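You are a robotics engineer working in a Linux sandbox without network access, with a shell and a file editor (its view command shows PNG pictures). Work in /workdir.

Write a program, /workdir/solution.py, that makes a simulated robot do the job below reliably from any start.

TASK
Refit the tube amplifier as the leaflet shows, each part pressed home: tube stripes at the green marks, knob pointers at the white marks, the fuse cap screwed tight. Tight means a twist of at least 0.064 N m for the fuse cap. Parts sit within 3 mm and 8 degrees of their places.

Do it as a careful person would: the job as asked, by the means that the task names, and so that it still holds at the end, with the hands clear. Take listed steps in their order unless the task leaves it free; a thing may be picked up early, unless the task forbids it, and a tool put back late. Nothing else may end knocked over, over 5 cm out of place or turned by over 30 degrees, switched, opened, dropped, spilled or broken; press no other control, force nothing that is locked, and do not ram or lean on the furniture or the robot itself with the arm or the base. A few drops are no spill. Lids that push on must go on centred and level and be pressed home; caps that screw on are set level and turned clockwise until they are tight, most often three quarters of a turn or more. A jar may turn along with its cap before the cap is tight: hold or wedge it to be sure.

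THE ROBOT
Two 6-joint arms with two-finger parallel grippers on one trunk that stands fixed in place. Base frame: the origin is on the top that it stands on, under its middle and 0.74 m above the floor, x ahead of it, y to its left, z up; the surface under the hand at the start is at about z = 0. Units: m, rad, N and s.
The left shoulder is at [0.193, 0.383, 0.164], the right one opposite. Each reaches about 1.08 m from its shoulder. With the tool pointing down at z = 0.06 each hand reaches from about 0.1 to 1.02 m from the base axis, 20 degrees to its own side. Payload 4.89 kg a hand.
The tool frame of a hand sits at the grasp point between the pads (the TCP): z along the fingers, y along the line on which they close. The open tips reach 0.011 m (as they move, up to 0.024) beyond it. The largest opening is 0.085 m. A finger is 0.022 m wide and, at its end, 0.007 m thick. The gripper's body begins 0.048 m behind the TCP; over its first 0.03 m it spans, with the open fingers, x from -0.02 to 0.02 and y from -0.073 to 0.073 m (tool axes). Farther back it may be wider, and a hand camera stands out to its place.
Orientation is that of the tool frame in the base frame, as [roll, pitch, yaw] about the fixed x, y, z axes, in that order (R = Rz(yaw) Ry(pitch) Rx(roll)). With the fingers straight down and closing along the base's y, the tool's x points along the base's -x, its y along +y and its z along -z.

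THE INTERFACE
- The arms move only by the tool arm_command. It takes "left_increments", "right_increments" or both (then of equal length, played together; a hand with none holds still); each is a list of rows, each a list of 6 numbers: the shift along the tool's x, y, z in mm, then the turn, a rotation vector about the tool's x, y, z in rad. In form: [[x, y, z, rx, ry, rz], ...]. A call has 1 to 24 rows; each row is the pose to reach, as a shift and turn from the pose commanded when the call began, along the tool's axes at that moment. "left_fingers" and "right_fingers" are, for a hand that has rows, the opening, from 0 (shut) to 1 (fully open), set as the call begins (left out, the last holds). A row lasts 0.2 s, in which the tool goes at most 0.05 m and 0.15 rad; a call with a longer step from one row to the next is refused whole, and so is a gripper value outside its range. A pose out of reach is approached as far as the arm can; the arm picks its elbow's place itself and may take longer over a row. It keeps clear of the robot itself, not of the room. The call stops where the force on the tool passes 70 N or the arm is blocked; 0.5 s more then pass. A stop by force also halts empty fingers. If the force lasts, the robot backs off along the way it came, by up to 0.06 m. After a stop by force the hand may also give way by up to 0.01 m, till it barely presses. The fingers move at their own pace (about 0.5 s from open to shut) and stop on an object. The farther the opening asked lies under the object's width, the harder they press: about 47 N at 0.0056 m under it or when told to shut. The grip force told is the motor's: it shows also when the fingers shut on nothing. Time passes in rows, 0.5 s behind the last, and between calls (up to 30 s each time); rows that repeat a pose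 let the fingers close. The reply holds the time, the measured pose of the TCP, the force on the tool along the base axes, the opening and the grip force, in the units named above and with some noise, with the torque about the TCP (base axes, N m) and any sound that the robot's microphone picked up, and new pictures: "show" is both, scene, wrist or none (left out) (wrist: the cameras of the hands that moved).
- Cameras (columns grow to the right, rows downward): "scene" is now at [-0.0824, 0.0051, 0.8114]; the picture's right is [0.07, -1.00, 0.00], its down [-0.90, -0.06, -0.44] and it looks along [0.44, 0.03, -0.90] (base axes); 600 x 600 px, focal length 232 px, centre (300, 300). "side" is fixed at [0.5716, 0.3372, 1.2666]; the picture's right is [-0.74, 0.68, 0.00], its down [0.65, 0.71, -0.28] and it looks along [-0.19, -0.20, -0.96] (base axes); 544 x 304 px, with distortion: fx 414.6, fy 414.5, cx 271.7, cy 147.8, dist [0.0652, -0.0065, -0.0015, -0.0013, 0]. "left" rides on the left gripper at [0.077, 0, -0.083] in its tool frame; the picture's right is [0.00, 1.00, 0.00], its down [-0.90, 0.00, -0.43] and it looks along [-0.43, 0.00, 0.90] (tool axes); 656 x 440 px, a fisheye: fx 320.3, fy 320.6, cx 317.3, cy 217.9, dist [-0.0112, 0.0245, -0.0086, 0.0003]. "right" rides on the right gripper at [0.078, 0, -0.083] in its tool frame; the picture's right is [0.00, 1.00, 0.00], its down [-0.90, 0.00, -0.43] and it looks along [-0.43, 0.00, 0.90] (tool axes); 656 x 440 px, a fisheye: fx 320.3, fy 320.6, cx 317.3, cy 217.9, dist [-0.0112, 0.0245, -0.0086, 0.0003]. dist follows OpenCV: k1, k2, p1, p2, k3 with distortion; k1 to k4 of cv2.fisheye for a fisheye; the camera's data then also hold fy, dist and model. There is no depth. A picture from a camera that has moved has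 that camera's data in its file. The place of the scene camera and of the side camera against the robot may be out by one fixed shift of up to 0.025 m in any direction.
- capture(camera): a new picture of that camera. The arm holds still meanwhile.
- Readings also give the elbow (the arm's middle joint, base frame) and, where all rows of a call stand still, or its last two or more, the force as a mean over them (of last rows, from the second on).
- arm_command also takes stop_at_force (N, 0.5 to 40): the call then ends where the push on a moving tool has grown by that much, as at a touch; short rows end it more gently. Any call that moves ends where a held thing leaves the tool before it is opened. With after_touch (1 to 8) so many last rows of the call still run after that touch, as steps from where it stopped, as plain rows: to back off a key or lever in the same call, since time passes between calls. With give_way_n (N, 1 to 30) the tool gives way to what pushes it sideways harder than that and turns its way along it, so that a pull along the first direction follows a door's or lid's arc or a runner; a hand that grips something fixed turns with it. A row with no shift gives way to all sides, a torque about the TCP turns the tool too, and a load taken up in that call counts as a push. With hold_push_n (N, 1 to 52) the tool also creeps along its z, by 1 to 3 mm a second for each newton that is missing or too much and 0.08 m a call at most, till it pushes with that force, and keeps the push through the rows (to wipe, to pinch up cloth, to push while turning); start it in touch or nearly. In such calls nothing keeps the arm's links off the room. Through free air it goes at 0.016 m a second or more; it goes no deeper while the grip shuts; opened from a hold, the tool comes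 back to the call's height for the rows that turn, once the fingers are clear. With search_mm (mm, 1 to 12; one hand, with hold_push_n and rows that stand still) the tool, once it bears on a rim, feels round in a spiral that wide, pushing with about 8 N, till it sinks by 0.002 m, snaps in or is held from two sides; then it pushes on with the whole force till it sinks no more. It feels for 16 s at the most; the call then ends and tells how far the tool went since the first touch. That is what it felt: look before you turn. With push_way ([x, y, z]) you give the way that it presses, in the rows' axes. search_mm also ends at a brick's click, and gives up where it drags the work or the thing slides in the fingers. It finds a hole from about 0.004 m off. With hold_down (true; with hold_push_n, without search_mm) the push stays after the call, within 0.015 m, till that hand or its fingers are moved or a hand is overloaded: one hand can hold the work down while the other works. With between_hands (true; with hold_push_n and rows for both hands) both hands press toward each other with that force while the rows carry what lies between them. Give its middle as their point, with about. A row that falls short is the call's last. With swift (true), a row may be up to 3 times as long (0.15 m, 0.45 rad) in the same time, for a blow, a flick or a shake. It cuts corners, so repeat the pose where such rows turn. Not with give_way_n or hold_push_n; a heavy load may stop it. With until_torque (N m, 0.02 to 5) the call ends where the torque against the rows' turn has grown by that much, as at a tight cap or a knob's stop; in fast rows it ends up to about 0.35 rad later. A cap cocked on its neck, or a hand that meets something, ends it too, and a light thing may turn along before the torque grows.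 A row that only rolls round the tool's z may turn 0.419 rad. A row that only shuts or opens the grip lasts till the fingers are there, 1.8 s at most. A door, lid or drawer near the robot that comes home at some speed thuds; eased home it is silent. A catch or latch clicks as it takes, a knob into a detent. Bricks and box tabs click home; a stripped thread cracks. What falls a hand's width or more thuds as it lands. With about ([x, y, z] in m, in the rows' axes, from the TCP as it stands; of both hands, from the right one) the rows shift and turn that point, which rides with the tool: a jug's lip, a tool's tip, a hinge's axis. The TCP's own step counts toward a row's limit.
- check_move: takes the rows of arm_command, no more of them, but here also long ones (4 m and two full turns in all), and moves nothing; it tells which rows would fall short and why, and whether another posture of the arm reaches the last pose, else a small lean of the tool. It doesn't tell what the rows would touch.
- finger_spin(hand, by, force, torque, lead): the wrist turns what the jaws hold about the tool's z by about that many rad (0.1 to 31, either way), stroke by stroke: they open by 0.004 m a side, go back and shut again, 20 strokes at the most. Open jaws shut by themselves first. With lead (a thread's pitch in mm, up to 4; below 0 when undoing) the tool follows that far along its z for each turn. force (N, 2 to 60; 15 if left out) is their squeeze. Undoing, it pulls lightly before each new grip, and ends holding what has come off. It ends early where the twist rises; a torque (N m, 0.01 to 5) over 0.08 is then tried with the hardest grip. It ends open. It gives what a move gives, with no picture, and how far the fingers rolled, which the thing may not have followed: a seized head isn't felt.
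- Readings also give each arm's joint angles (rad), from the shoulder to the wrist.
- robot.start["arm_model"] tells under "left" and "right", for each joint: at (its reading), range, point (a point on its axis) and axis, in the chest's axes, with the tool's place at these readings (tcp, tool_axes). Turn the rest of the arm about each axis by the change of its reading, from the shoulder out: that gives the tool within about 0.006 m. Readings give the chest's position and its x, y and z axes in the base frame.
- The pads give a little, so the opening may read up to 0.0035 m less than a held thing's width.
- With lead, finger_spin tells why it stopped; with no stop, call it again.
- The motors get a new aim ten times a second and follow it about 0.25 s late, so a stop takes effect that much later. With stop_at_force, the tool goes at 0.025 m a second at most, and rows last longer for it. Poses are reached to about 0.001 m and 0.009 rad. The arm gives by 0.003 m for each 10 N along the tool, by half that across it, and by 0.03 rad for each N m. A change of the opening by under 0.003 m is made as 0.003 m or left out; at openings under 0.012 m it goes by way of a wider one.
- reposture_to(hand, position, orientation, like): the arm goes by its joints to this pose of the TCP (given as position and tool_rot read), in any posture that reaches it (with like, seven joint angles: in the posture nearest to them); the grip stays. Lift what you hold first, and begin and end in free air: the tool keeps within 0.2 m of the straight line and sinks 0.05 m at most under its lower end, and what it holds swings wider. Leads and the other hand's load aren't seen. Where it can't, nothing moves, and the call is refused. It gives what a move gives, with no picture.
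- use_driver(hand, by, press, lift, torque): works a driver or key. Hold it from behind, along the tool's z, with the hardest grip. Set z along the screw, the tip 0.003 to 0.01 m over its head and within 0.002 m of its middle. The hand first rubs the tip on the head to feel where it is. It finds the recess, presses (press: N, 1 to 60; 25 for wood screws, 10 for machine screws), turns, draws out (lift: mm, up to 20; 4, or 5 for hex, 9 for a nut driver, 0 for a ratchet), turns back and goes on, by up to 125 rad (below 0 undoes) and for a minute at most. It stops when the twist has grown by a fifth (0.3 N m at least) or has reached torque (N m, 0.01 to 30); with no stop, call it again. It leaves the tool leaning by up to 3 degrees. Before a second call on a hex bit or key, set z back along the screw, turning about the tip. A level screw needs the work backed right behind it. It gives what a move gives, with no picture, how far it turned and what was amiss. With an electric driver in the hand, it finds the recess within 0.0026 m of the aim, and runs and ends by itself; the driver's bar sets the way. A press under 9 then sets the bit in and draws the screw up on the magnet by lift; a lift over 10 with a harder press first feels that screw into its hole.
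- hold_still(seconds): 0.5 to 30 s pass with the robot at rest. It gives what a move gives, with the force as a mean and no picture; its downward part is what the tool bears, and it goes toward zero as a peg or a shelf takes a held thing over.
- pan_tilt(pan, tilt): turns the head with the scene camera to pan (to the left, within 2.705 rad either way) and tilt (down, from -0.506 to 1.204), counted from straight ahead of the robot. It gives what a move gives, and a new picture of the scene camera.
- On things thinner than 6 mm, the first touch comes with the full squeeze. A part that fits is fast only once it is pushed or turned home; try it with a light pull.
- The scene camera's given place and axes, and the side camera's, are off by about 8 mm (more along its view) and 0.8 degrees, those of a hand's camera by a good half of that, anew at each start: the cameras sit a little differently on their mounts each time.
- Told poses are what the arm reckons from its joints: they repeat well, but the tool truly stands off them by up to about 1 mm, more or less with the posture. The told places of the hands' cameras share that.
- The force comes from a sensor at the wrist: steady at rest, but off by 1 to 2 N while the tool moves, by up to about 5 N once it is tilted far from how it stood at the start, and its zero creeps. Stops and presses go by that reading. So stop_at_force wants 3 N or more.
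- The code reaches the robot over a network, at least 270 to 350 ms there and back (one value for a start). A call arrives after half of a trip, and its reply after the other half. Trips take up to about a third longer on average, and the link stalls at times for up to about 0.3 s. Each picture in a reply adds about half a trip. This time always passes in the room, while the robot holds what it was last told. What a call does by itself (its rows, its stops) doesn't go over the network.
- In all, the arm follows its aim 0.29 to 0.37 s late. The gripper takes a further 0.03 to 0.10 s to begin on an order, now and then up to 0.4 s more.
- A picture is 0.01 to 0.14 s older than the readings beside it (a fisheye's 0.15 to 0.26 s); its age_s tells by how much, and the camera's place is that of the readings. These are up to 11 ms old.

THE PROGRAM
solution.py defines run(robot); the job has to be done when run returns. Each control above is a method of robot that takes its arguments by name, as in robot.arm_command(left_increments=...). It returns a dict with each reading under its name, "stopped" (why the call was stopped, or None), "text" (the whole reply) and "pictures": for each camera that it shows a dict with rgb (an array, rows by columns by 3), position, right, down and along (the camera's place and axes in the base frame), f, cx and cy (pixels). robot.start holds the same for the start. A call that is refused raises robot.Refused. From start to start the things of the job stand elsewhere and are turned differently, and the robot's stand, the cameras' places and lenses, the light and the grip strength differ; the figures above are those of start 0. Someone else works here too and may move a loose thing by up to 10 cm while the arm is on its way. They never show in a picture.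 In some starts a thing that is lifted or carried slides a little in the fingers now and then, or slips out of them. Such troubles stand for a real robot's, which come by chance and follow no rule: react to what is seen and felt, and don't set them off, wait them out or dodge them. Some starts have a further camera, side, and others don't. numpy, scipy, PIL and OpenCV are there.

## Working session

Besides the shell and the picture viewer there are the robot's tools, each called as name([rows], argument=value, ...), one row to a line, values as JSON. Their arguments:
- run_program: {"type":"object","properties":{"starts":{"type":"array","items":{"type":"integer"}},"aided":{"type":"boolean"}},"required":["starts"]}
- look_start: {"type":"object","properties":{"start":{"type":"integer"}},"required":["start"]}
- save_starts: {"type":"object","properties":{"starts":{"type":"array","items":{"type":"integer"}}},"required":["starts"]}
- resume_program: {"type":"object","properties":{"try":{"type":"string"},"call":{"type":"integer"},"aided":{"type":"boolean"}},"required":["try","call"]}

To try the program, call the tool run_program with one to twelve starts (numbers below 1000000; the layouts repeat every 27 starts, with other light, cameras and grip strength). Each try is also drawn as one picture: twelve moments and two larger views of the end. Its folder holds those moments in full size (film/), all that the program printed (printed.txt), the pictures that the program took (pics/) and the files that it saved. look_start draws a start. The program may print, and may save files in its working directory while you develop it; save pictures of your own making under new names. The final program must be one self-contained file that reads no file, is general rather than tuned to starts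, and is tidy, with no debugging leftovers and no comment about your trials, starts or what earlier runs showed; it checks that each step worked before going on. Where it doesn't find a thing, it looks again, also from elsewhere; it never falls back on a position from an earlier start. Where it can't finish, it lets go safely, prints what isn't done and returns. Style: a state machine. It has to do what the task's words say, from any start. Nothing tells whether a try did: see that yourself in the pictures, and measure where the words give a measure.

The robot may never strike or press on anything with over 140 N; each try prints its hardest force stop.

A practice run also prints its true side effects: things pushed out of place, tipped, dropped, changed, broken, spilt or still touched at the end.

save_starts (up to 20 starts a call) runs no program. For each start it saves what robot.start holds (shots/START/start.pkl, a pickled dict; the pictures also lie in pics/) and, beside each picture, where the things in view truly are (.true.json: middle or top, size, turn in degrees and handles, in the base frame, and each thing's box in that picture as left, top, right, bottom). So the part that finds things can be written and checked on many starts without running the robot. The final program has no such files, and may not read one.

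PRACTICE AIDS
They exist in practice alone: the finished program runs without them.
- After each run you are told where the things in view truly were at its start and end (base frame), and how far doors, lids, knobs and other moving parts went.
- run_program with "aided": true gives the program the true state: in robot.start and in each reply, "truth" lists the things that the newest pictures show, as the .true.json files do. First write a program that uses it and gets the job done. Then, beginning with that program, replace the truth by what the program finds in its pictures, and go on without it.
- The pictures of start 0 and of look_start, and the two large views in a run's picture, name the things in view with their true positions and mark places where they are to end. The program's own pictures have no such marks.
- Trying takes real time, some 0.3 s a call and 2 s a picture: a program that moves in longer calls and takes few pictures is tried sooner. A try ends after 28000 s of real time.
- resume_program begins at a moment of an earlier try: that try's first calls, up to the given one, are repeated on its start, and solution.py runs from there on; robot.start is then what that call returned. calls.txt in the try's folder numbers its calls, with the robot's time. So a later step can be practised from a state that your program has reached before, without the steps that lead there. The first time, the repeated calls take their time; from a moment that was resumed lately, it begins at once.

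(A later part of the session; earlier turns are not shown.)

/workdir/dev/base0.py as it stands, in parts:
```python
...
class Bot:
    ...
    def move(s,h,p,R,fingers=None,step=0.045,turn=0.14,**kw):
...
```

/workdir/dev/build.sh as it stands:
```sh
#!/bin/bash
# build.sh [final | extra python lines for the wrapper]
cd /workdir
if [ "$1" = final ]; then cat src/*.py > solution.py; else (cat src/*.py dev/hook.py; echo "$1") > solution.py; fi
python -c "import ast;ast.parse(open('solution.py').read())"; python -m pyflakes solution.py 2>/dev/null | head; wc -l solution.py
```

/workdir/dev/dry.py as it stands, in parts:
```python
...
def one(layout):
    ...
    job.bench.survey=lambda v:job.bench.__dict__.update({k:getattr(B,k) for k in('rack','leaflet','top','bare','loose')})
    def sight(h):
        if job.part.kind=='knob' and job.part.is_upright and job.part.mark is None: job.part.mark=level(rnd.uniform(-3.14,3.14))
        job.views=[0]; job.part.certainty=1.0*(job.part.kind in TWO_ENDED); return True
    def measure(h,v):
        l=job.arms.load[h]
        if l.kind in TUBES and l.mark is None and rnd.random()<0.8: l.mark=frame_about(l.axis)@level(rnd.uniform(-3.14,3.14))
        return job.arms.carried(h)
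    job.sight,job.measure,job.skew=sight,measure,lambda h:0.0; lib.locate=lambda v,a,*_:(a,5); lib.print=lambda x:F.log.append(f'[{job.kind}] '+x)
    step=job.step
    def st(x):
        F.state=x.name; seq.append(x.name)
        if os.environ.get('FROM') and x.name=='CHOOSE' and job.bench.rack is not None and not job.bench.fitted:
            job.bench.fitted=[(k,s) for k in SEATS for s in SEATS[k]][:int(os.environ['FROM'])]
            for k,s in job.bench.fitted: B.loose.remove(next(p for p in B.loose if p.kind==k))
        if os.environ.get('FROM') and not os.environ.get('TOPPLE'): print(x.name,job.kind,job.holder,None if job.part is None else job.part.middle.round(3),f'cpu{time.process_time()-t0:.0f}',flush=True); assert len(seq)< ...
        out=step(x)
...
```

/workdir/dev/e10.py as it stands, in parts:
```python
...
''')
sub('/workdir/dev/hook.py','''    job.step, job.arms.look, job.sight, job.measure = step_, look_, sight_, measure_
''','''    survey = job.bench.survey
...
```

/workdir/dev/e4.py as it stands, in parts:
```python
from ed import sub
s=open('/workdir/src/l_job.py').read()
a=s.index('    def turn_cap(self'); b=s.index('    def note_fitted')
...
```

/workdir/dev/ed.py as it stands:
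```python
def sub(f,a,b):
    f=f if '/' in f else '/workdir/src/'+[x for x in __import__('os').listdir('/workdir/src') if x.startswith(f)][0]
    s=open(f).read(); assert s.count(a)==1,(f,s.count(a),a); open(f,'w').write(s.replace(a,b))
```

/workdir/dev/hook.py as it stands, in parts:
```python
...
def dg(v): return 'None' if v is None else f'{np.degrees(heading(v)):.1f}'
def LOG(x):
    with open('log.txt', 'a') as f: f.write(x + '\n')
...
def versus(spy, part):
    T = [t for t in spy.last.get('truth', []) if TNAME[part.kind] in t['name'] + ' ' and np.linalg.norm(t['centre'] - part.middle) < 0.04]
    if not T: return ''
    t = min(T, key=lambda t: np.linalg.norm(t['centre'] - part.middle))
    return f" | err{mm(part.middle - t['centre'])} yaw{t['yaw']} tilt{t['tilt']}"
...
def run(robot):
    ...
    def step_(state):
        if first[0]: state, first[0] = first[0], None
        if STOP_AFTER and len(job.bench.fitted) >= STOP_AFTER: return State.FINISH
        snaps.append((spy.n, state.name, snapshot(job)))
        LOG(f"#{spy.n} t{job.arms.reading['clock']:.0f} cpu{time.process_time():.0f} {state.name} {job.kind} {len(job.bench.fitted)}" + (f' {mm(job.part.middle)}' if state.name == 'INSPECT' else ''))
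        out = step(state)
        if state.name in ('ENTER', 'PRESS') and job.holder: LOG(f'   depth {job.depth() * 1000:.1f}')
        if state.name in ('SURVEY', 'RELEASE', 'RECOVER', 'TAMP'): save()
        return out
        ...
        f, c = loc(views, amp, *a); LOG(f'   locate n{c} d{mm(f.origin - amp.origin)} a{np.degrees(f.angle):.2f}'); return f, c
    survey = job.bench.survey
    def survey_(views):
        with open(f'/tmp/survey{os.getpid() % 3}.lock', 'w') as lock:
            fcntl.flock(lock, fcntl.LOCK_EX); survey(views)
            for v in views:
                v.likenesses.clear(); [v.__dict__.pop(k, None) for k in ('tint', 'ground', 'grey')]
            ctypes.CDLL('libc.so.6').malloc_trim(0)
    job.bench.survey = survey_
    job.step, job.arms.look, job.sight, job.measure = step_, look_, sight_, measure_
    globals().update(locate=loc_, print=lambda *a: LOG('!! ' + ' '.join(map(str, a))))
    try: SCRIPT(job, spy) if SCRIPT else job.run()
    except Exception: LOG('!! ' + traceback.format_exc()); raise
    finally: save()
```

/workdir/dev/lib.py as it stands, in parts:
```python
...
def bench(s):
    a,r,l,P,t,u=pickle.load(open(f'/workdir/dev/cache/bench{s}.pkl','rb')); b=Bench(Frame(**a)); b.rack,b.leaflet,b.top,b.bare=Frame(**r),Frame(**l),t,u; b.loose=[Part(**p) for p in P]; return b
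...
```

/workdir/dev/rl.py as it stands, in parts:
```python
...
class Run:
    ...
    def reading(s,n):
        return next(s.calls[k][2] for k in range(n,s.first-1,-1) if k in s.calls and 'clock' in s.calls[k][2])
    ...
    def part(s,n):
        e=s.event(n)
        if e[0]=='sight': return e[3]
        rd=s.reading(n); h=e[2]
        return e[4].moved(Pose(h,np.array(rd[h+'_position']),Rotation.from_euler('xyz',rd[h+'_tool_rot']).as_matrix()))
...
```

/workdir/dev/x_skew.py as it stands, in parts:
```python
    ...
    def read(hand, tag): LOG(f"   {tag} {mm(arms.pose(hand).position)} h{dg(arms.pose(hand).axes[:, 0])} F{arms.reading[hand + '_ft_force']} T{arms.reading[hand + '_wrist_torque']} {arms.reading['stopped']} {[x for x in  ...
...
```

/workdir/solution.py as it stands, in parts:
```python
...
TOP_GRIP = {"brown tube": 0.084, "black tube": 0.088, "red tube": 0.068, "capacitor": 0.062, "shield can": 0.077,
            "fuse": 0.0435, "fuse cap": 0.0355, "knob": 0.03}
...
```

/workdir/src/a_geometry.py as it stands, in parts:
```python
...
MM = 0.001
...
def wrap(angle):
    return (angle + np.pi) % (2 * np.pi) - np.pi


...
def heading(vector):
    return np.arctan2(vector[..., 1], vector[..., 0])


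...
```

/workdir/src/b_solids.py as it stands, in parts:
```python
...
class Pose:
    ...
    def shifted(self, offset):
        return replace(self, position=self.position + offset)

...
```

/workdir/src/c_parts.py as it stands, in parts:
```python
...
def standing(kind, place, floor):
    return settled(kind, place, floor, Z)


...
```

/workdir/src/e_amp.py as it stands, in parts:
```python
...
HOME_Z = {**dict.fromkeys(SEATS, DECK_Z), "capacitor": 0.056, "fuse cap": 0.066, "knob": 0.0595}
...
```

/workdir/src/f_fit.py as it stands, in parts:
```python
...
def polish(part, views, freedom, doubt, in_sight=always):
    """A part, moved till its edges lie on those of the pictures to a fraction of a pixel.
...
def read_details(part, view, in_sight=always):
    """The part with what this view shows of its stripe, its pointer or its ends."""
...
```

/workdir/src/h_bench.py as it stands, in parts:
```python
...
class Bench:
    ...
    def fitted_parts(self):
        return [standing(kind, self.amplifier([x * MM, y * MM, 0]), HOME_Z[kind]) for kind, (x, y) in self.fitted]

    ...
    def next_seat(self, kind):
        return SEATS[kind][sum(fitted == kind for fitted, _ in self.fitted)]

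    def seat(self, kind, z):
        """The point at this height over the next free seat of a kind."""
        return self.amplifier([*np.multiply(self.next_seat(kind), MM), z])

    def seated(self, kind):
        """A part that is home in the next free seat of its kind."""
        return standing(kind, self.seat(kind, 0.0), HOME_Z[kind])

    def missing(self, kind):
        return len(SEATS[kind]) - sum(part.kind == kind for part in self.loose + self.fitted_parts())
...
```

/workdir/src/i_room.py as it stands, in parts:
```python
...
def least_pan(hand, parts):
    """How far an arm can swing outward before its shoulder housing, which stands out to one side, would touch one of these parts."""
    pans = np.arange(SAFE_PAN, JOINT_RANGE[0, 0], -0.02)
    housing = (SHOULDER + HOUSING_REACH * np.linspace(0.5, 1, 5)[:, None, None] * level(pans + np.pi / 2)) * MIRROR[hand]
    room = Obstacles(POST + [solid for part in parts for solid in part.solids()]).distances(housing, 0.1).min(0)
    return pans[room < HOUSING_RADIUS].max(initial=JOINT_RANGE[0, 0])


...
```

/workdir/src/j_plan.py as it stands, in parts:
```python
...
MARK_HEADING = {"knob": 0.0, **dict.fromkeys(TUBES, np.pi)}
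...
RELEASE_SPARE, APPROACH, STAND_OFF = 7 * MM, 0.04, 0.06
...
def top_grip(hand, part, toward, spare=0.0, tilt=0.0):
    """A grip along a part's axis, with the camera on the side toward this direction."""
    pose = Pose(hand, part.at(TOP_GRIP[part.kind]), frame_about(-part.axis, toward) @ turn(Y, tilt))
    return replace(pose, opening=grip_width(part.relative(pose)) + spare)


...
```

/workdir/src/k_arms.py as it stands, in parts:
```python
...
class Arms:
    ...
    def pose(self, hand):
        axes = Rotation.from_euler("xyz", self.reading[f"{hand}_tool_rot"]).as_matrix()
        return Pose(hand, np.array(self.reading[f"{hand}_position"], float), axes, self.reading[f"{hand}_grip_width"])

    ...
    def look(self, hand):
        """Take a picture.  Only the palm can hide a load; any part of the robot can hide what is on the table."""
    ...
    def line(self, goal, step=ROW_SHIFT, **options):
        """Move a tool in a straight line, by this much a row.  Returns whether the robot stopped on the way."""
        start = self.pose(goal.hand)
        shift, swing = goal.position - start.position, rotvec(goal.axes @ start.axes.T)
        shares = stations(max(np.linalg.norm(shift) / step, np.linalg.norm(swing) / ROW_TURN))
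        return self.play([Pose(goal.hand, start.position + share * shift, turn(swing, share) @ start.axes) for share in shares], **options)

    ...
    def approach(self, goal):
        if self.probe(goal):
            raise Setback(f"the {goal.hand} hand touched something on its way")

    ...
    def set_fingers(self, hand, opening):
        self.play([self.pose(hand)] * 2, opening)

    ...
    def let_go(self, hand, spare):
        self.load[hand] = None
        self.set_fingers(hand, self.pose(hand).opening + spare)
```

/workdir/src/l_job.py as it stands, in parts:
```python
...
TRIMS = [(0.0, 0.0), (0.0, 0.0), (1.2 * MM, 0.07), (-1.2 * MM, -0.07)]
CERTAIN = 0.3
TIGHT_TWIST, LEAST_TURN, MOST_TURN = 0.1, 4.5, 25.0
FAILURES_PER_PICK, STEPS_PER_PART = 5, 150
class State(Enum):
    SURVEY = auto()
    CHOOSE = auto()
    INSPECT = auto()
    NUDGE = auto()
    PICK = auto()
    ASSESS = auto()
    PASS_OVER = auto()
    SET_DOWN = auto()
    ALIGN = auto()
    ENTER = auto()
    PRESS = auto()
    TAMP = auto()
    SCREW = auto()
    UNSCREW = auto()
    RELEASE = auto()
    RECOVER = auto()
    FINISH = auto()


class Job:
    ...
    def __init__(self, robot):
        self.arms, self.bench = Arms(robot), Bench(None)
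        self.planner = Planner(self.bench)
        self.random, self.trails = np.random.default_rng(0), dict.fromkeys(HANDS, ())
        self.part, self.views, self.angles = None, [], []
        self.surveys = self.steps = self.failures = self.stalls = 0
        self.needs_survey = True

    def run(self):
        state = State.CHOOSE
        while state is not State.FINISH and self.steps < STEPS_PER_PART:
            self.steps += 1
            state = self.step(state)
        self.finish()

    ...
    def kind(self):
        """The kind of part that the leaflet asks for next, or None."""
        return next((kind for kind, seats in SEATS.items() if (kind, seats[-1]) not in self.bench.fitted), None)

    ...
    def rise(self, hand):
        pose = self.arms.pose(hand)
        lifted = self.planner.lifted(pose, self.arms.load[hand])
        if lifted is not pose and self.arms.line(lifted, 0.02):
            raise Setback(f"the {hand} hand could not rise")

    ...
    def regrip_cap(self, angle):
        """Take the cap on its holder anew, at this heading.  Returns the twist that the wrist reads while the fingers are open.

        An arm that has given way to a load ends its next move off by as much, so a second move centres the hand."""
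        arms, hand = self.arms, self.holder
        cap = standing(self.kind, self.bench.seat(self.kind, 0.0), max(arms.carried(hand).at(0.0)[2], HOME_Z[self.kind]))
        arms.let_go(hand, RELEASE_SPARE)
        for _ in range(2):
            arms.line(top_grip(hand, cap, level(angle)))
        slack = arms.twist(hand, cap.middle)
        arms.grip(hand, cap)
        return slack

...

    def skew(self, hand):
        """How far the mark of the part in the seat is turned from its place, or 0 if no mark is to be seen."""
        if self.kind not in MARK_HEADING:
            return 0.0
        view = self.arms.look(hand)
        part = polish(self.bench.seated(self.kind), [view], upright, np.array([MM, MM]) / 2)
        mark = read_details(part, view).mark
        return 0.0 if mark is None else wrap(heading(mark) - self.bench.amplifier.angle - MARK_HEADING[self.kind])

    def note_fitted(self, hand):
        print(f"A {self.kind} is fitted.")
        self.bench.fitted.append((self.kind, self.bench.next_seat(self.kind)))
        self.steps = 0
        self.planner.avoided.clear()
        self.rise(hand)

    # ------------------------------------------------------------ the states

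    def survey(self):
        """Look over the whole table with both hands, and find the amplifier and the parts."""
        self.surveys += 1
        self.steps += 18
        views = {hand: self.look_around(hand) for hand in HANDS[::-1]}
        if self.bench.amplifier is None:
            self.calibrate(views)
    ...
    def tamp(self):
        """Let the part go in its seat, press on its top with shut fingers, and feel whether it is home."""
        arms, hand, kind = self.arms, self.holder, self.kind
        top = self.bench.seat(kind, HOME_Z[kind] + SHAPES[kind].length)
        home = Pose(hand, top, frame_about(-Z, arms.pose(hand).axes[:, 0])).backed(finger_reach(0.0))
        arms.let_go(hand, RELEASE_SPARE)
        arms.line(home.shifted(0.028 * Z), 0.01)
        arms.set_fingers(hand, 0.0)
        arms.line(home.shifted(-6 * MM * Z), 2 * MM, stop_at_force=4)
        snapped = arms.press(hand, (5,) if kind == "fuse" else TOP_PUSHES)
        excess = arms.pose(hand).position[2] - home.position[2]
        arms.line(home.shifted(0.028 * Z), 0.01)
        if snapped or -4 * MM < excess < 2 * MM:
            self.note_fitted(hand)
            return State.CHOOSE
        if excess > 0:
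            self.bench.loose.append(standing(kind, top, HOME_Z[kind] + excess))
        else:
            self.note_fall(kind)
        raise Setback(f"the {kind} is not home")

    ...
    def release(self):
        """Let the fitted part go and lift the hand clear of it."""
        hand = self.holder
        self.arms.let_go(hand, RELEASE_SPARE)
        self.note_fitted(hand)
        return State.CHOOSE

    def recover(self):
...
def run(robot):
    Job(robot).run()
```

```bash
cd /workdir/dev; export OMP_NUM_THREADS=1 OPENBLAS_NUM_THREADS=1; python - <<'E'
from rl import *
R=Run('025_start78')
for n in range(74,81):
    nm,kw,r,_=R.calls[n]; r=R.reading(n)
    print(n,nm,{k:(np.round(v,2).tolist() if 'incr' in k else v) for k,v in kw.items()},np.round(r['left_position'],4),r['left_grip_width'],r['stopped'])
print(TOP_GRIP)
E
grep -n "TOP_GRIP" ../solution.py | head; grep -v "sight\|locate\|CHOOSE\|INSPECT\|PICK\|ASSESS\|ALIGN\|PASS_OVER\|pull [0-9]\|roll " ../runs/025_start53/log.txt | cut -c1-190 | sed -n 1,200p | tail -62
```

```text
74 arm_command {'left_increments': [[0.0, 0.0, 0.0, 0.0, 0.0, 0.0], [0.0, 0.0, 0.0, 0.0, 0.0, 0.0], [0.0, 0.0, 0.0, 0.0, 0.0, 0.0]], 'hold_push_n': 25, 'push_way': [0.004999979166692708, -0.008592440445664104, 0.9999505838667834]} [0.4217 0.0498 0.1415] 0.0433 None
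75 arm_command {'left_increments': [[0.0, 0.0, 0.0, 0.0, 0.0, 0.0], [0.0, 0.0, 0.0, 0.0, 0.0, 0.0]], 'left_fingers': 0.5917647058823529} [0.4216 0.0499 0.1415] 0.0513 None
76 capture {'camera': 'left'} [0.4216 0.0499 0.1415] 0.0513 None
77 arm_command {'left_increments': [[-0.62, 0.34, 0.51, 0.01, 0.0, 0.0]], 'stop_at_force': 8} [0.4226 0.0504 0.1315] 0.0513 None
78 arm_command {'left_increments': [[0.0, 0.0, 0.0, 0.0, 0.0, 0.0], [0.0, 0.0, 0.0, 0.0, 0.0, 0.0]], 'left_fingers': 0.0} [0.4226 0.0504 0.132 ] 0.0429 None
79 arm_command {'left_increments': [[0.0, 0.0, 0.0, 0.0, -0.0, 0.04], [0.0, 0.0, 0.0, 0.0, -0.0, 0.04]]} [0.4226 0.0504 0.132 ] 0.0429 None
80 arm_command {'left_increments': [[0.0, 0.0, 0.0, -0.0, 0.0, 0.08], [0.0, 0.0, 0.0, -0.0, 0.0, 0.08]]} [0.423  0.0504 0.1319] 0.0437 None
{'brown tube': 0.084, 'black tube': 0.088, 'red tube': 0.068, 'capacitor': 0.062, 'shield can': 0.077, 'fuse': 0.0435, 'fuse cap': 0.0355, 'knob': 0.03}
1472:TOP_GRIP = {"brown tube": 0.084, "black tube": 0.088, "red tube": 0.068, "capacitor": 0.062, "shield can": 0.077,
1519:    pose = Pose(hand, part.at(TOP_GRIP[part.kind]), frame_about(-part.axis, toward) @ turn(Y, tilt))
1713:            loads = load, replace(load, middle=(TOP_GRIP[load.kind] - load.shape.length / 2) * Z, axis=-Z)
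#270 t681 cpu143 RECOVER knob 2
   #279 measure l foot(0.3 0.2 30.2) d(0.3 0.2 -0.3) ax(0.9 1.9 -1000.0) s0.44 mark[-1.    0.02 -0.  ] world-0.7 | err(0.4 0.3 1.0) yaw-90.0 tilt0
   #284 measure l foot(2.5 -0.0 51.2) d(2.2 -0.2 20.9) ax(4.2 10.6 -999.9) s0.41 mark[-1.    0.02 -0.  ] world0.1 | err(-1.3 0.5 5.2) yaw-89.0 tilt0
#284 t716 cpu161 ENTER knob 2
   depth 15.0
#286 t723 cpu161 PRESS knob 2
   #287 l {'hold_push_n': 24} (261.1 90.3 108.7) F[-4.8, 5.6, 23.5] Tz-0.01 w21.8 []
   depth 15.3
#287 t725 cpu161 TAMP knob 2
   #291 l {'stop_at_force': 4} (257.5 91.4 121.0) F[-0.2, 0.2, -0.2] Tz0.0 w0.0 ['touch']
   #292 l {'hold_push_n': 38} (257.6 91.1 120.8) F[-7.9, 7.1, 37.7] Tz-0.02 w0.0 []
   #293 l {'hold_push_n': 52} (257.5 91.0 120.7) F[-10.6, 6.8, 51.3] Tz0.01 w0.0 []
!! Setback: the knob is not home.
#294 t736 cpu161 RECOVER knob 2
   #295 l {} (258.4 92.1 148.1) F[0.2, 0.4, -1.4] Tz-0.01 w0.0 ['stopped in row 3 (left hand): the held thing left the tool; the commanded pose is now the measured one']
   #303 measure l foot(0.8 0.2 29.7) d(0.4 0.2 -0.1) ax(-3.0 2.3 -1000.0) s0.44 mark[-1.  0.  0.] world0.8 | err(1.0 0.2 0.8) yaw-90.0 tilt0
   #308 measure l foot(3.5 -0.1 50.1) d(2.7 -0.3 20.4) ax(-5.5 15.9 -999.9) s0.41 mark[-1.  0.  0.] world0.2 | err(-1.6 0.3 5.4) yaw-89.0 tilt0
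#308 t770 cpu177 ENTER knob 2
   depth 14.4
#310 t777 cpu177 PRESS knob 2
   #311 l {'hold_push_n': 24} (261.2 90.2 108.2) F[-4.9, 5.4, 24.0] Tz-0.05 w21.8 []
   depth 14.8
#311 t778 cpu177 TAMP knob 2
   #315 l {'stop_at_force': 4} (257.4 91.5 120.9) F[0.2, 0.3, -0.8] Tz-0.02 w0.0 ['touch']
   #316 l {'hold_push_n': 38} (257.6 91.5 120.7) F[-7.2, 4.5, 36.0] Tz-0.01 w0.0 []
   #317 l {'hold_push_n': 52} (257.8 91.3 120.6) F[-9.5, 6.9, 53.0] Tz-0.02 w0.0 []
!! Setback: the knob is not home.
#318 t791 cpu177 RECOVER knob 2
   #327 measure l foot(0.4 0.4 29.7) d(0.2 0.4 -0.1) ax(-0.7 -0.1 -1000.0) s0.45 mark[-1.   -0.02  0.  ] world-1.0 | err(0.7 0.4 0.0) yaw-91.0 tilt0
   #332 measure l foot(3.0 -0.0 50.5) d(2.7 -0.4 20.8) ax(10.2 1.6 -999.9) s0.41 mark[-1.   -0.02  0.  ] world0.0 | err(-1.3 0.5 4.9) yaw-89.0 tilt0
#332 t824 cpu193 ENTER knob 2
   depth 14.7
#334 t831 cpu193 PRESS knob 2
   #335 l {'hold_push_n': 24} (261.8 91.4 108.3) F[-5.1, 5.6, 24.6] Tz-0.01 w21.8 []
   depth 15.1
#335 t832 cpu193 TAMP knob 2
   #339 l {'stop_at_force': 4} (257.3 91.5 120.9) F[-0.1, 0.4, -0.2] Tz-0.02 w0.0 ['touch']
   #340 l {'hold_push_n': 38} (257.4 91.3 120.7) F[-7.3, 6.9, 34.8] Tz-0.02 w0.0 []
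   #341 l {'hold_push_n': 52} (257.5 91.2 120.6) F[-10.2, 9.8, 50.9] Tz0.0 w0.0 []
!! Setback: the knob is not home.
#342 t844 cpu193 RECOVER knob 2
   #351 measure l foot(0.7 0.3 30.3) d(0.5 0.3 -0.2) ax(5.6 0.9 -1000.0) s0.44 mark[-1.   -0.01 -0.01] world-0.8 | err(1.2 0.1 0.5) yaw-91.0 tilt0
   #356 measure l foot(3.4 0.3 49.8) d(2.7 0.0 19.6) ax(10.7 9.7 -999.9) s0.42 mark[-1.   -0.01 -0.01] world0.2 | err(-1.9 0.3 5.8) yaw-89.0 tilt0
#356 t878 cpu209 ENTER knob 2
   #358 l {'stop_at_force': 5} (262.0 91.1 108.9) F[-0.1, 0.5, -0.1] Tz0.0 w21.8 ['touch']
   depth 13.7
#358 t884 cpu209 PRESS knob 2
   #359 l {'hold_push_n': 24} (262.0 90.9 108.7) F[-2.7, 6.3, 24.1] Tz-0.01 w21.8 []
   depth 14.0
#359 t886 cpu209 TAMP knob 2
   #363 l {'stop_at_force': 4} (257.2 91.7 121.0) F[-0.1, 0.4, -0.4] Tz-0.01 w0.0 ['touch']
   #364 l {'hold_push_n': 38} (257.3 91.4 120.8) F[-8.6, 7.3, 38.3] Tz-0.04 w0.0 []
   #365 l {'hold_push_n': 52} (257.3 90.9 120.8) F[-11.0, 8.9, 51.5] Tz-0.06 w0.0 []
!! Setback: the knob is not home.
#366 t897 cpu209 RECOVER knob 2
   #375 measure l foot(0.1 0.3 30.2) d(0.5 0.3 -0.1) ax(3.6 0.4 -1000.0) s0.44 mark[-1.  0. -0.] world0.2 | err(0.6 0.8 -0.0) yaw-90.0 tilt0
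   #380 measure l foot(2.4 0.3 50.0) d(2.3 0.1 19.7) ax(-8.1 -6.2 -999.9) s0.41 mark[-1.  0. -0.] world-0.1 | err(-1.5 0.4 5.7) yaw-89.0 tilt0
#380 t931 cpu224 ENTER knob 2
   #382 l {'stop_at_force': 5} (260.4 91.4 108.9) F[0.0, 0.2, -0.3] Tz0.01 w21.8 ['touch']
   depth 14.0
#382 t937 cpu224 SET_DOWN knob 2
!! Not fitted: knob, knob, knob, capacitor, capacitor, black tube, black tube, black tube, black tube, red tube, red tube, red tube, shield can, shield can, shield can, fuse, fuse cap.
```

```bash
cd /workdir; grep -v "locate\|CHOOSE\|INSPECT\|PICK\|ASSESS\|ALIGN\|PASS_OVER\|roll " runs/025_start53/log.txt | cut -c1-200 | awk '/pull [4-9]|pull 1[01]/{next} {print}' | sed -n 1,95p
```

```text
#0 t0 cpu1 SURVEY brown tube 0
   missing [] mem481 now140
   #60 sight l True d(0.1 0.1 1.4) s0.46 ax22.7 | err(-0.1 1.0 0.9) yaw-63.0 tilt91
   #64 sight l True d(0.1 -0.3 0.2) s0.46 ax24.1 | err(-0.0 0.7 1.2) yaw-63.0 tilt91
   #67 sight l True d(-0.1 0.2 -0.1) s0.48 ax23.9 | err(-0.1 0.9 1.1) yaw-63.0 tilt91
   #76 measure l foot(43.6 -0.0 26.1) d(-0.4 -0.0 0.7) ax(-970.6 -1.3 -240.8) s0.48 | err(0.7 0.8 -0.1) yaw91.0 tilt45
   #83 measure r foot(0.5 -0.5 84.8) d(0.1 -0.5 0.5) ax(-8.7 7.6 -999.9) s0.48 | err(0.4 0.2 -1.0) yaw91.0 tilt45
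   #89 measure r foot(0.8 -1.0 84.8) d(0.4 -0.6 -0.0) ax(-10.8 12.5 -999.9) s0.48 | err(0.0 0.4 0.2) yaw-89.0 tilt45
   #97 measure l foot(25.1 0.4 7.1) d(-0.5 0.4 0.5) ax(-1000.0 -0.0 -3.7) s0.48 | err(0.8 0.6 -0.1) yaw-89.0 tilt45
   #103 measure r foot(1.3 -0.7 85.0) d(0.7 -0.7 0.6) ax(-11.1 5.8 -999.9) s0.48 mark[ 0.99 -0.16 -0.01] world179.7 | err(0.4 -0.0 -0.9) yaw-89.0 tilt45
   #109 measure r foot(1.2 -0.4 85.3) d(-0.1 0.3 0.2) ax(-13.1 2.9 -999.9) s0.48 mark[ 0.98 -0.18 -0.01] world-170.0 | err(0.1 -0.3 -1.3) yaw-80.0 tilt0
#109 t270 cpu39 ENTER brown tube 0
   #111 r {'stop_at_force': 5} (422.3 49.9 142.9) F[0.2, -0.3, 0.9] Tz0.0 w42.9 ['touch']
   depth 13.3
#111 t276 cpu39 PRESS brown tube 0
   #112 r {'hold_push_n': 25} (422.7 50.0 141.7) F[-1.5, -3.2, 23.1] Tz0.0 w42.9 ['heard: snap']
   depth 14.5
#112 t278 cpu39 RELEASE brown tube 0
   #114 seated skew 10.0 | err(0.2 -0.1 -0.5) yaw-81.0 tilt0
   gripped (421.6 50.0 131.8) h178.0 F[0.0, -0.3, 2.8] T[0.01, 0.05, 0.01] None []
   #122 turned skew 11.0 | err(0.2 -0.1 -0.5) yaw-81.0 tilt0
   pull 1 (422.1 50.2 132.1) h164.9 F[0.7, 0.6, -5.6] T[-0.02, -0.05, 0.0] None []
   pull 2 (422.0 50.2 132.2) h164.9 F[3.0, 2.5, -18.0] T[0.07, -0.1, 0.01] None []
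   #126 r {} (422.0 50.3 146.3) F[0.5, 0.2, -1.1] Tz-0.03 w43.3 ['heard: pop']
   pull 3 (422.0 50.3 146.3) h164.9 F[0.5, 0.2, -1.1] T[-0.04, 0.05, -0.03] None ['heard: pop']
   pulled | err(0.1 0.3 -0.6) yaw-85.0 tilt0
!! Setback: pulled out.
#135 t309 cpu40 RECOVER brown tube 0
   #137 measure r foot(-0.3 -0.2 75.2) d(-0.0 -0.2 0.1) ax(-3.8 0.5 -1000.0) s0.00 mark[ 0.94 -0.35 -0.  ] world-174.8 | err(0.8 0.1 -0.4) yaw-85.0 tilt1
   #142 measure r foot(-0.1 0.1 75.3) d(0.2 0.3 0.1) ax(-6.6 -2.5 -1000.0) s0.00 mark[ 0.93 -0.35 -0.01] world-179.6 | err(0.9 0.4 -0.6) yaw-91.0 tilt0
#142 t318 cpu41 ENTER brown tube 0
   #144 r {'stop_at_force': 5} (422.0 50.1 133.3) F[-0.2, -0.3, 0.7] Tz0.0 w42.9 ['touch']
   depth 12.9
#144 t324 cpu41 PRESS brown tube 0
   #145 r {'hold_push_n': 25} (422.1 50.2 132.0) F[-4.4, -3.7, 21.3] Tz0.0 w42.9 ['heard: snap']
   depth 14.2
#145 t326 cpu41 RELEASE brown tube 0
   #147 seated skew 0.6 | err(0.4 0.2 -0.5) yaw-91.0 tilt0
   gripped (422.7 49.9 132.0) h159.4 F[0.0, -0.7, -0.3] T[0.06, 0.0, -0.01] None []
   #155 turned skew 0.7 | err(0.4 0.2 -0.5) yaw-91.0 tilt0
   #158 last skew 0.7 | err(0.4 0.2 -0.5) yaw-91.0 tilt0
!! A brown tube is fitted.
   #162 sight r True d(0.3 0.5 0.0) s0.50 ax0.0 mark-58.4 z0.00
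   #164 sight r True d(-0.3 0.2 0.0) s0.46 ax0.0 mark-57.6 z0.00
   #168 measure r foot(0.7 0.2 30.3) d(0.8 0.2 -0.3) ax(-0.4 -0.8 -1000.0) s0.46 mark[-1.    0.02  0.  ] world-57.6
   #173 measure r foot(0.8 -0.3 30.4) d(0.1 -0.4 0.1) ax(-1.0 -2.6 -1000.0) s0.46 mark[-1.    0.02  0.  ] world-7.4
#173 t405 cpu82 ENTER knob 1
   #175 r {'stop_at_force': 5} (256.8 174.5 99.9) F[-0.4, -0.1, -0.8] Tz-0.01 w21.8 ['touch']
   depth 3.4
#175 t410 cpu82 PRESS knob 1
   #176 r {'hold_push_n': 14} (256.9 174.5 90.8) F[-3.3, -2.5, 2.3] Tz-0.01 w21.8 []
   #177 r {'hold_push_n': 24} (256.8 174.5 90.6) F[-6.5, -8.4, 22.8] Tz-0.02 w21.8 []
   depth 12.7
#177 t413 cpu82 TAMP knob 1
   #181 r {'stop_at_force': 4} (256.7 174.7 103.3) F[0.5, 0.0, 0.8] Tz0.0 w0.0 ['touch']
   #182 r {'hold_push_n': 38} (256.6 174.6 101.8) F[-4.7, -9.2, 33.0] Tz0.01 w0.0 ['heard: snap']
   #185 seated skew -8.2
   gripped (256.3 174.3 90.2) h171.1 F[0.1, -2.3, 0.7] T[0.02, 0.07, -0.01] None []
   #193 turned skew -8.0
   #196 last skew -8.9
!! A knob is fitted.
   #199 sight r True d(0.5 0.8 0.0) s0.54 ax0.0 mark111.6 z0.00 | err(0.6 -0.1 -0.5) yaw21.0 tilt0
   #205 sight l True d(-0.1 0.0 0.0) s0.52 ax0.0 mark111.4 z0.00 | err(0.5 -0.0 -0.5) yaw21.0 tilt0
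   #209 measure l foot(-0.2 0.3 30.6) d(-0.5 0.3 0.5) ax(-0.8 1.3 -1000.0) s0.52 mark[-0.98 -0.18  0.  ] world111.4 | err(-0.3 -0.1 -1.1) yaw22.0 tilt0
   #215 measure l foot(1.0 0.3 29.6) d(1.2 -0.1 -1.0) ax(-2.7 2.9 -1000.0) s0.52 mark[-0.98 -0.18  0.  ] world0.3 | err(0.5 0.2 0.3) yaw-89.0 tilt0
#215 t519 cpu114 ENTER knob 2
   #217 l {'stop_at_force': 5} (257.8 91.2 96.9) F[-0.9, 0.1, -1.0] Tz0.0 w22.2 ['touch']
   depth 5.6
#217 t524 cpu114 PRESS knob 2
   #218 l {'hold_push_n': 24} (257.6 91.2 89.3) F[-9.3, 4.1, 22.4] Tz-0.07 w22.2 ['heard: snap']
   depth 13.2
#218 t526 cpu114 RELEASE knob 2
   #220 seated skew 1.5 | err(1.5 0.2 0.0) yaw-89.0 tilt0
   #221 l {'stop_at_force': 8} (258.2 91.3 83.8) F[0.9, 0.1, -0.2] Tz0.01 w28.9 ['touch']
!! Setback: the left hand touched something on its way.
#221 t530 cpu114 RECOVER knob 2
   #225 sight r True d(0.5 0.8 0.0) s0.47 ax0.0 mark-54.1 z0.00 | err(0.5 -0.1 -0.5) yaw-145.0 tilt0
   #229 sight l True d(0.2 -0.0 0.0) s0.49 ax0.0 mark-55.1 z0.00 | err(0.7 -0.2 -0.5) yaw-145.0 tilt0
   #233 measure l foot(0.4 0.4 30.2) d(0.2 0.4 0.0) ax(4.6 -1.3 -1000.0) s0.49 mark[-1. -0. -0.] world-54.6 | err(1.3 -0.2 -0.5) yaw-145.0 tilt0
   #238 measure l foot(-0.3 0.4 30.4) d(-0.7 0.1 0.1) ax(4.1 -1.8 -1000.0) s0.49 mark[-1. -0. -0.] world0.0 | err(1.5 0.2 -0.1) yaw-91.0 tilt0
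#238 t596 cpu139 ENTER knob 2
   #240 l {'stop_at_force': 5} (258.3 91.2 108.4) F[-0.1, -0.3, 0.0] Tz0.01 w21.8 ['touch']
   depth -0.0
#240 t600 cpu139 PRESS knob 2
   #241 l {'hold_push_n': 14} (258.3 91.0 108.3) F[-3.2, 2.7, 13.5] Tz0.02 w21.8 []
   #242 l {'hold_push_n': 14, 'search_mm': 3} (255.5 92.4 108.4) F[-3.8, -2.7, 10.0] Tz0.01 w21.8 ['the left tool went since the first touch: [-0.0027, 0.0013, 0.0]']
!! Setback: the knob did not go into its seat.
   depth -0.0
#242 t619 cpu139 RECOVER knob 2
   #244 measure l foot(-0.3 0.4 30.8) d(-0.0 0.0 -4.7) ax(-3.3 -3.0 -1000.0) s0.49 mark[-1.   -0.01  0.  ] world-0.3 | err(1.5 0.4 -0.5) yaw-90.0 tilt0
   #249 measure l foot(-0.6 0.5 30.7) d(-0.3 0.1 -0.1) ax(-4.0 -4.2 -1000.0) s0.49 mark[-1. -0.  0.] world0.6 | err(1.9 1.0 -0.3) yaw-90.0 tilt1
#249 t629 cpu141 ENTER knob 2
   #251 l {'stop_at_force': 5} (256.9 90.7 108.3) F[0.1, 0.0, -0.1] Tz0.0 w21.8 ['touch']
   depth -0.0
#251 t633 cpu141 PRESS knob 2
```

```bash
cd /workdir/dev; python - <<'E'
from ed import sub
sub('h','''    def seated(self, kind):
        """A part that is home in the next free seat of its kind."""
        return standing(kind, self.seat(kind, 0.0), HOME_Z[kind])

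''','')
s=open('/workdir/src/l_job.py').read()
old=s[s.index('    def skew(self, hand):'):s.index('    # ------------------------------------------------------------ the states')]
sub('l',old,'''    def note_seated(self, hand):
        self.bench.fitted.append((self.kind, self.bench.next_seat(self.kind)))
        self.part, self.fitter = self.bench.fitted_parts()[-1], hand

    def skew(self):
        """How far the mark of the part just seated is turned from its place; 0 if the mark is not to be seen."""
        view = self.arms.look(self.fitter)
        self.part = read_details(polish(self.part, [view], upright, np.full(2, 0.5 * MM)), view)
        return 0.0 if self.part.mark is None else abs(wrap(heading(self.part.mark) - self.bench.amplifier.angle - MARK_HEADING[self.part.kind]))

''')
sub('l','''            self.note_fitted(hand)
            return State.CHOOSE
        if excess''','''            self.note_seated(hand)
            arms.set_fingers(hand, opening)
            return State.CHECK
        if excess''')
sub('l','''        arms.let_go(hand, RELEASE_SPARE)
        arms.line(home.shifted(0.028 * Z), 0.01)
        arms.set_fingers(hand, 0.0)
''','''        arms.let_go(hand, RELEASE_SPARE)
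        opening = arms.pose(hand).opening
        arms.line(home.shifted(0.028 * Z), 0.01)
        arms.set_fingers(hand, 0.0)
''')
sub('l','''        """Let the fitted part go and lift the hand clear of it."""
        hand = self.holder
        self.arms.let_go(hand, RELEASE_SPARE)
        self.note_fitted(hand)
        return State.CHOOSE
''','''        """Let the part go in its seat."""
        self.note_seated(self.holder)
        self.arms.let_go(self.fitter, RELEASE_SPARE)
        return State.CHECK

    def check(self):
        """Make sure that the mark of the part just seated points the right way, and lift the hand clear of it."""
        if self.part.kind in MARK_HEADING and (skew := self.skew()) > MOST_SKEW:
            print(f"The {self.part.kind} sits turned by {np.degrees(skew):.0f} degrees.")
            if self.steps < STEPS_PER_PART / 2:
                return State.PULL_OUT
        print(f"A {self.part.kind} is fitted.")
        self.steps = 0
        self.planner.avoided.clear()
        self.rise(self.fitter)
        return State.CHOOSE

    def pull_out(self):
        """Pull the part just seated straight out, to seat it anew.  If it stays fast, let it go again."""
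        arms, hand = self.arms, self.fitter
        grip = top_grip(hand, self.part, arms.pose(hand).axes[:, 0])
        arms.line(grip.shifted(0.02 * Z), 0.01)
        arms.approach(grip)
        arms.grip(hand, self.part)
        arms.line(grip.shifted(0.016 * Z), 2 * MM)
        if "heard: pop" not in arms.reading["text"]:
            arms.let_go(hand, RELEASE_SPARE)
            self.steps += 20
            return State.CHECK
        self.bench.fitted.pop()
        self.failures = self.stalls = 0
        self.rise(hand)
        return State.ASSESS
''')
sub('l','''    RELEASE = auto()
''','''    RELEASE = auto()
    CHECK = auto()
    PULL_OUT = auto()
''')
sub('l','self.part, self.views, self.angles = None, [], []','self.part, self.fitter, self.views, self.angles = None, None, [], []')
sub('l','CERTAIN = 0.3\n','CERTAIN, MOST_SKEW = 0.3, np.radians(5.5)\n')
E
sed -i 's/lambda h:0.0;/lambda:0.0;/' dry.py
python - <<'E'
s=open('/workdir/dev/hook.py').read()
s=s.replace("    job.bench.survey = survey_\n","""    job.bench.survey = survey_
    skew = job.skew
    def skew_():
        x = skew(); LOG(f'   #{spy.n} skew {np.degrees(x):.1f} mark{dg(job.part.mark)}' + versus(spy, job.part)); return x
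    job.skew = skew_
""").replace("('SURVEY', 'RELEASE', 'RECOVER', 'TAMP')","('SURVEY', 'CHECK', 'RECOVER')")
open('/workdir/dev/hook.py','w').write(s)
E
grep -n "def tamp" -A24 ../src/l_job.py; ./build.sh; export OMP_NUM_THREADS=1 OPENBLAS_NUM_THREADS=1; python dry.py 24 17 | cut -c1-300
```

```text
431:    def tamp(self):
432-        """Let the part go in its seat, press on its top with shut fingers, and feel whether it is home."""
433-        arms, hand, kind = self.arms, self.holder, self.kind
434-        top = self.bench.seat(kind, HOME_Z[kind] + SHAPES[kind].length)
435-        home = Pose(hand, top, frame_about(-Z, arms.pose(hand).axes[:, 0])).backed(finger_reach(0.0))
436-        arms.let_go(hand, RELEASE_SPARE)
437-        opening = arms.pose(hand).opening
438-        arms.line(home.shifted(0.028 * Z), 0.01)
439-        arms.set_fingers(hand, 0.0)
440-        arms.line(home.shifted(-6 * MM * Z), 2 * MM, stop_at_force=4)
441-        snapped = arms.press(hand, (5,) if kind == "fuse" else TOP_PUSHES)
442-        excess = arms.pose(hand).position[2] - home.position[2]
443-        arms.line(home.shifted(0.028 * Z), 0.01)
444-        if snapped or -4 * MM < excess < 2 * MM:
445-            self.note_seated(hand)
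446-            arms.set_fingers(hand, opening)
447-            return State.CHECK
448-        if excess > 0:
449-            self.bench.loose.append(standing(kind, top, HOME_Z[kind] + excess))
450-        else:
451-            self.note_fall(kind)
452-        raise Setback(f"the {kind} is not home")
453-
454-    def screw(self):
455-        """Turn the cap clockwise, step by step, till it takes the twist of a tight cap twice in a row.  One that binds too soon is cocked."""
2587 solution.py
17 cpu33 t1525 n664 {'PASS_OVER': 11, 'SET_DOWN': 1} [] 
24 cpu36 t1475 n646 {'PASS_OVER': 10} [] 
```

```bash
cd /workdir/dev; cat > x_force.py <<'E'
def SCRIPT(job, spy):
    forced, done, enter = int(spy.start['right_position'][0] * 1e4) % 4 == 0, set(), job.enter
    def enter_():
        n = len(job.bench.fitted)
        if forced and n in (4, 7, 16) and n not in done:
            done.add(n); job.angles = [job.angles[0] + 0.15]; LOG('   FORCED SKEW')
        return enter()
    job.enter = enter_
    job.run()
E
./build.sh "$(cat x_force.py)"; cp -r ../src ../bak/src_1229_1920
```

```text
2595 solution.py
```

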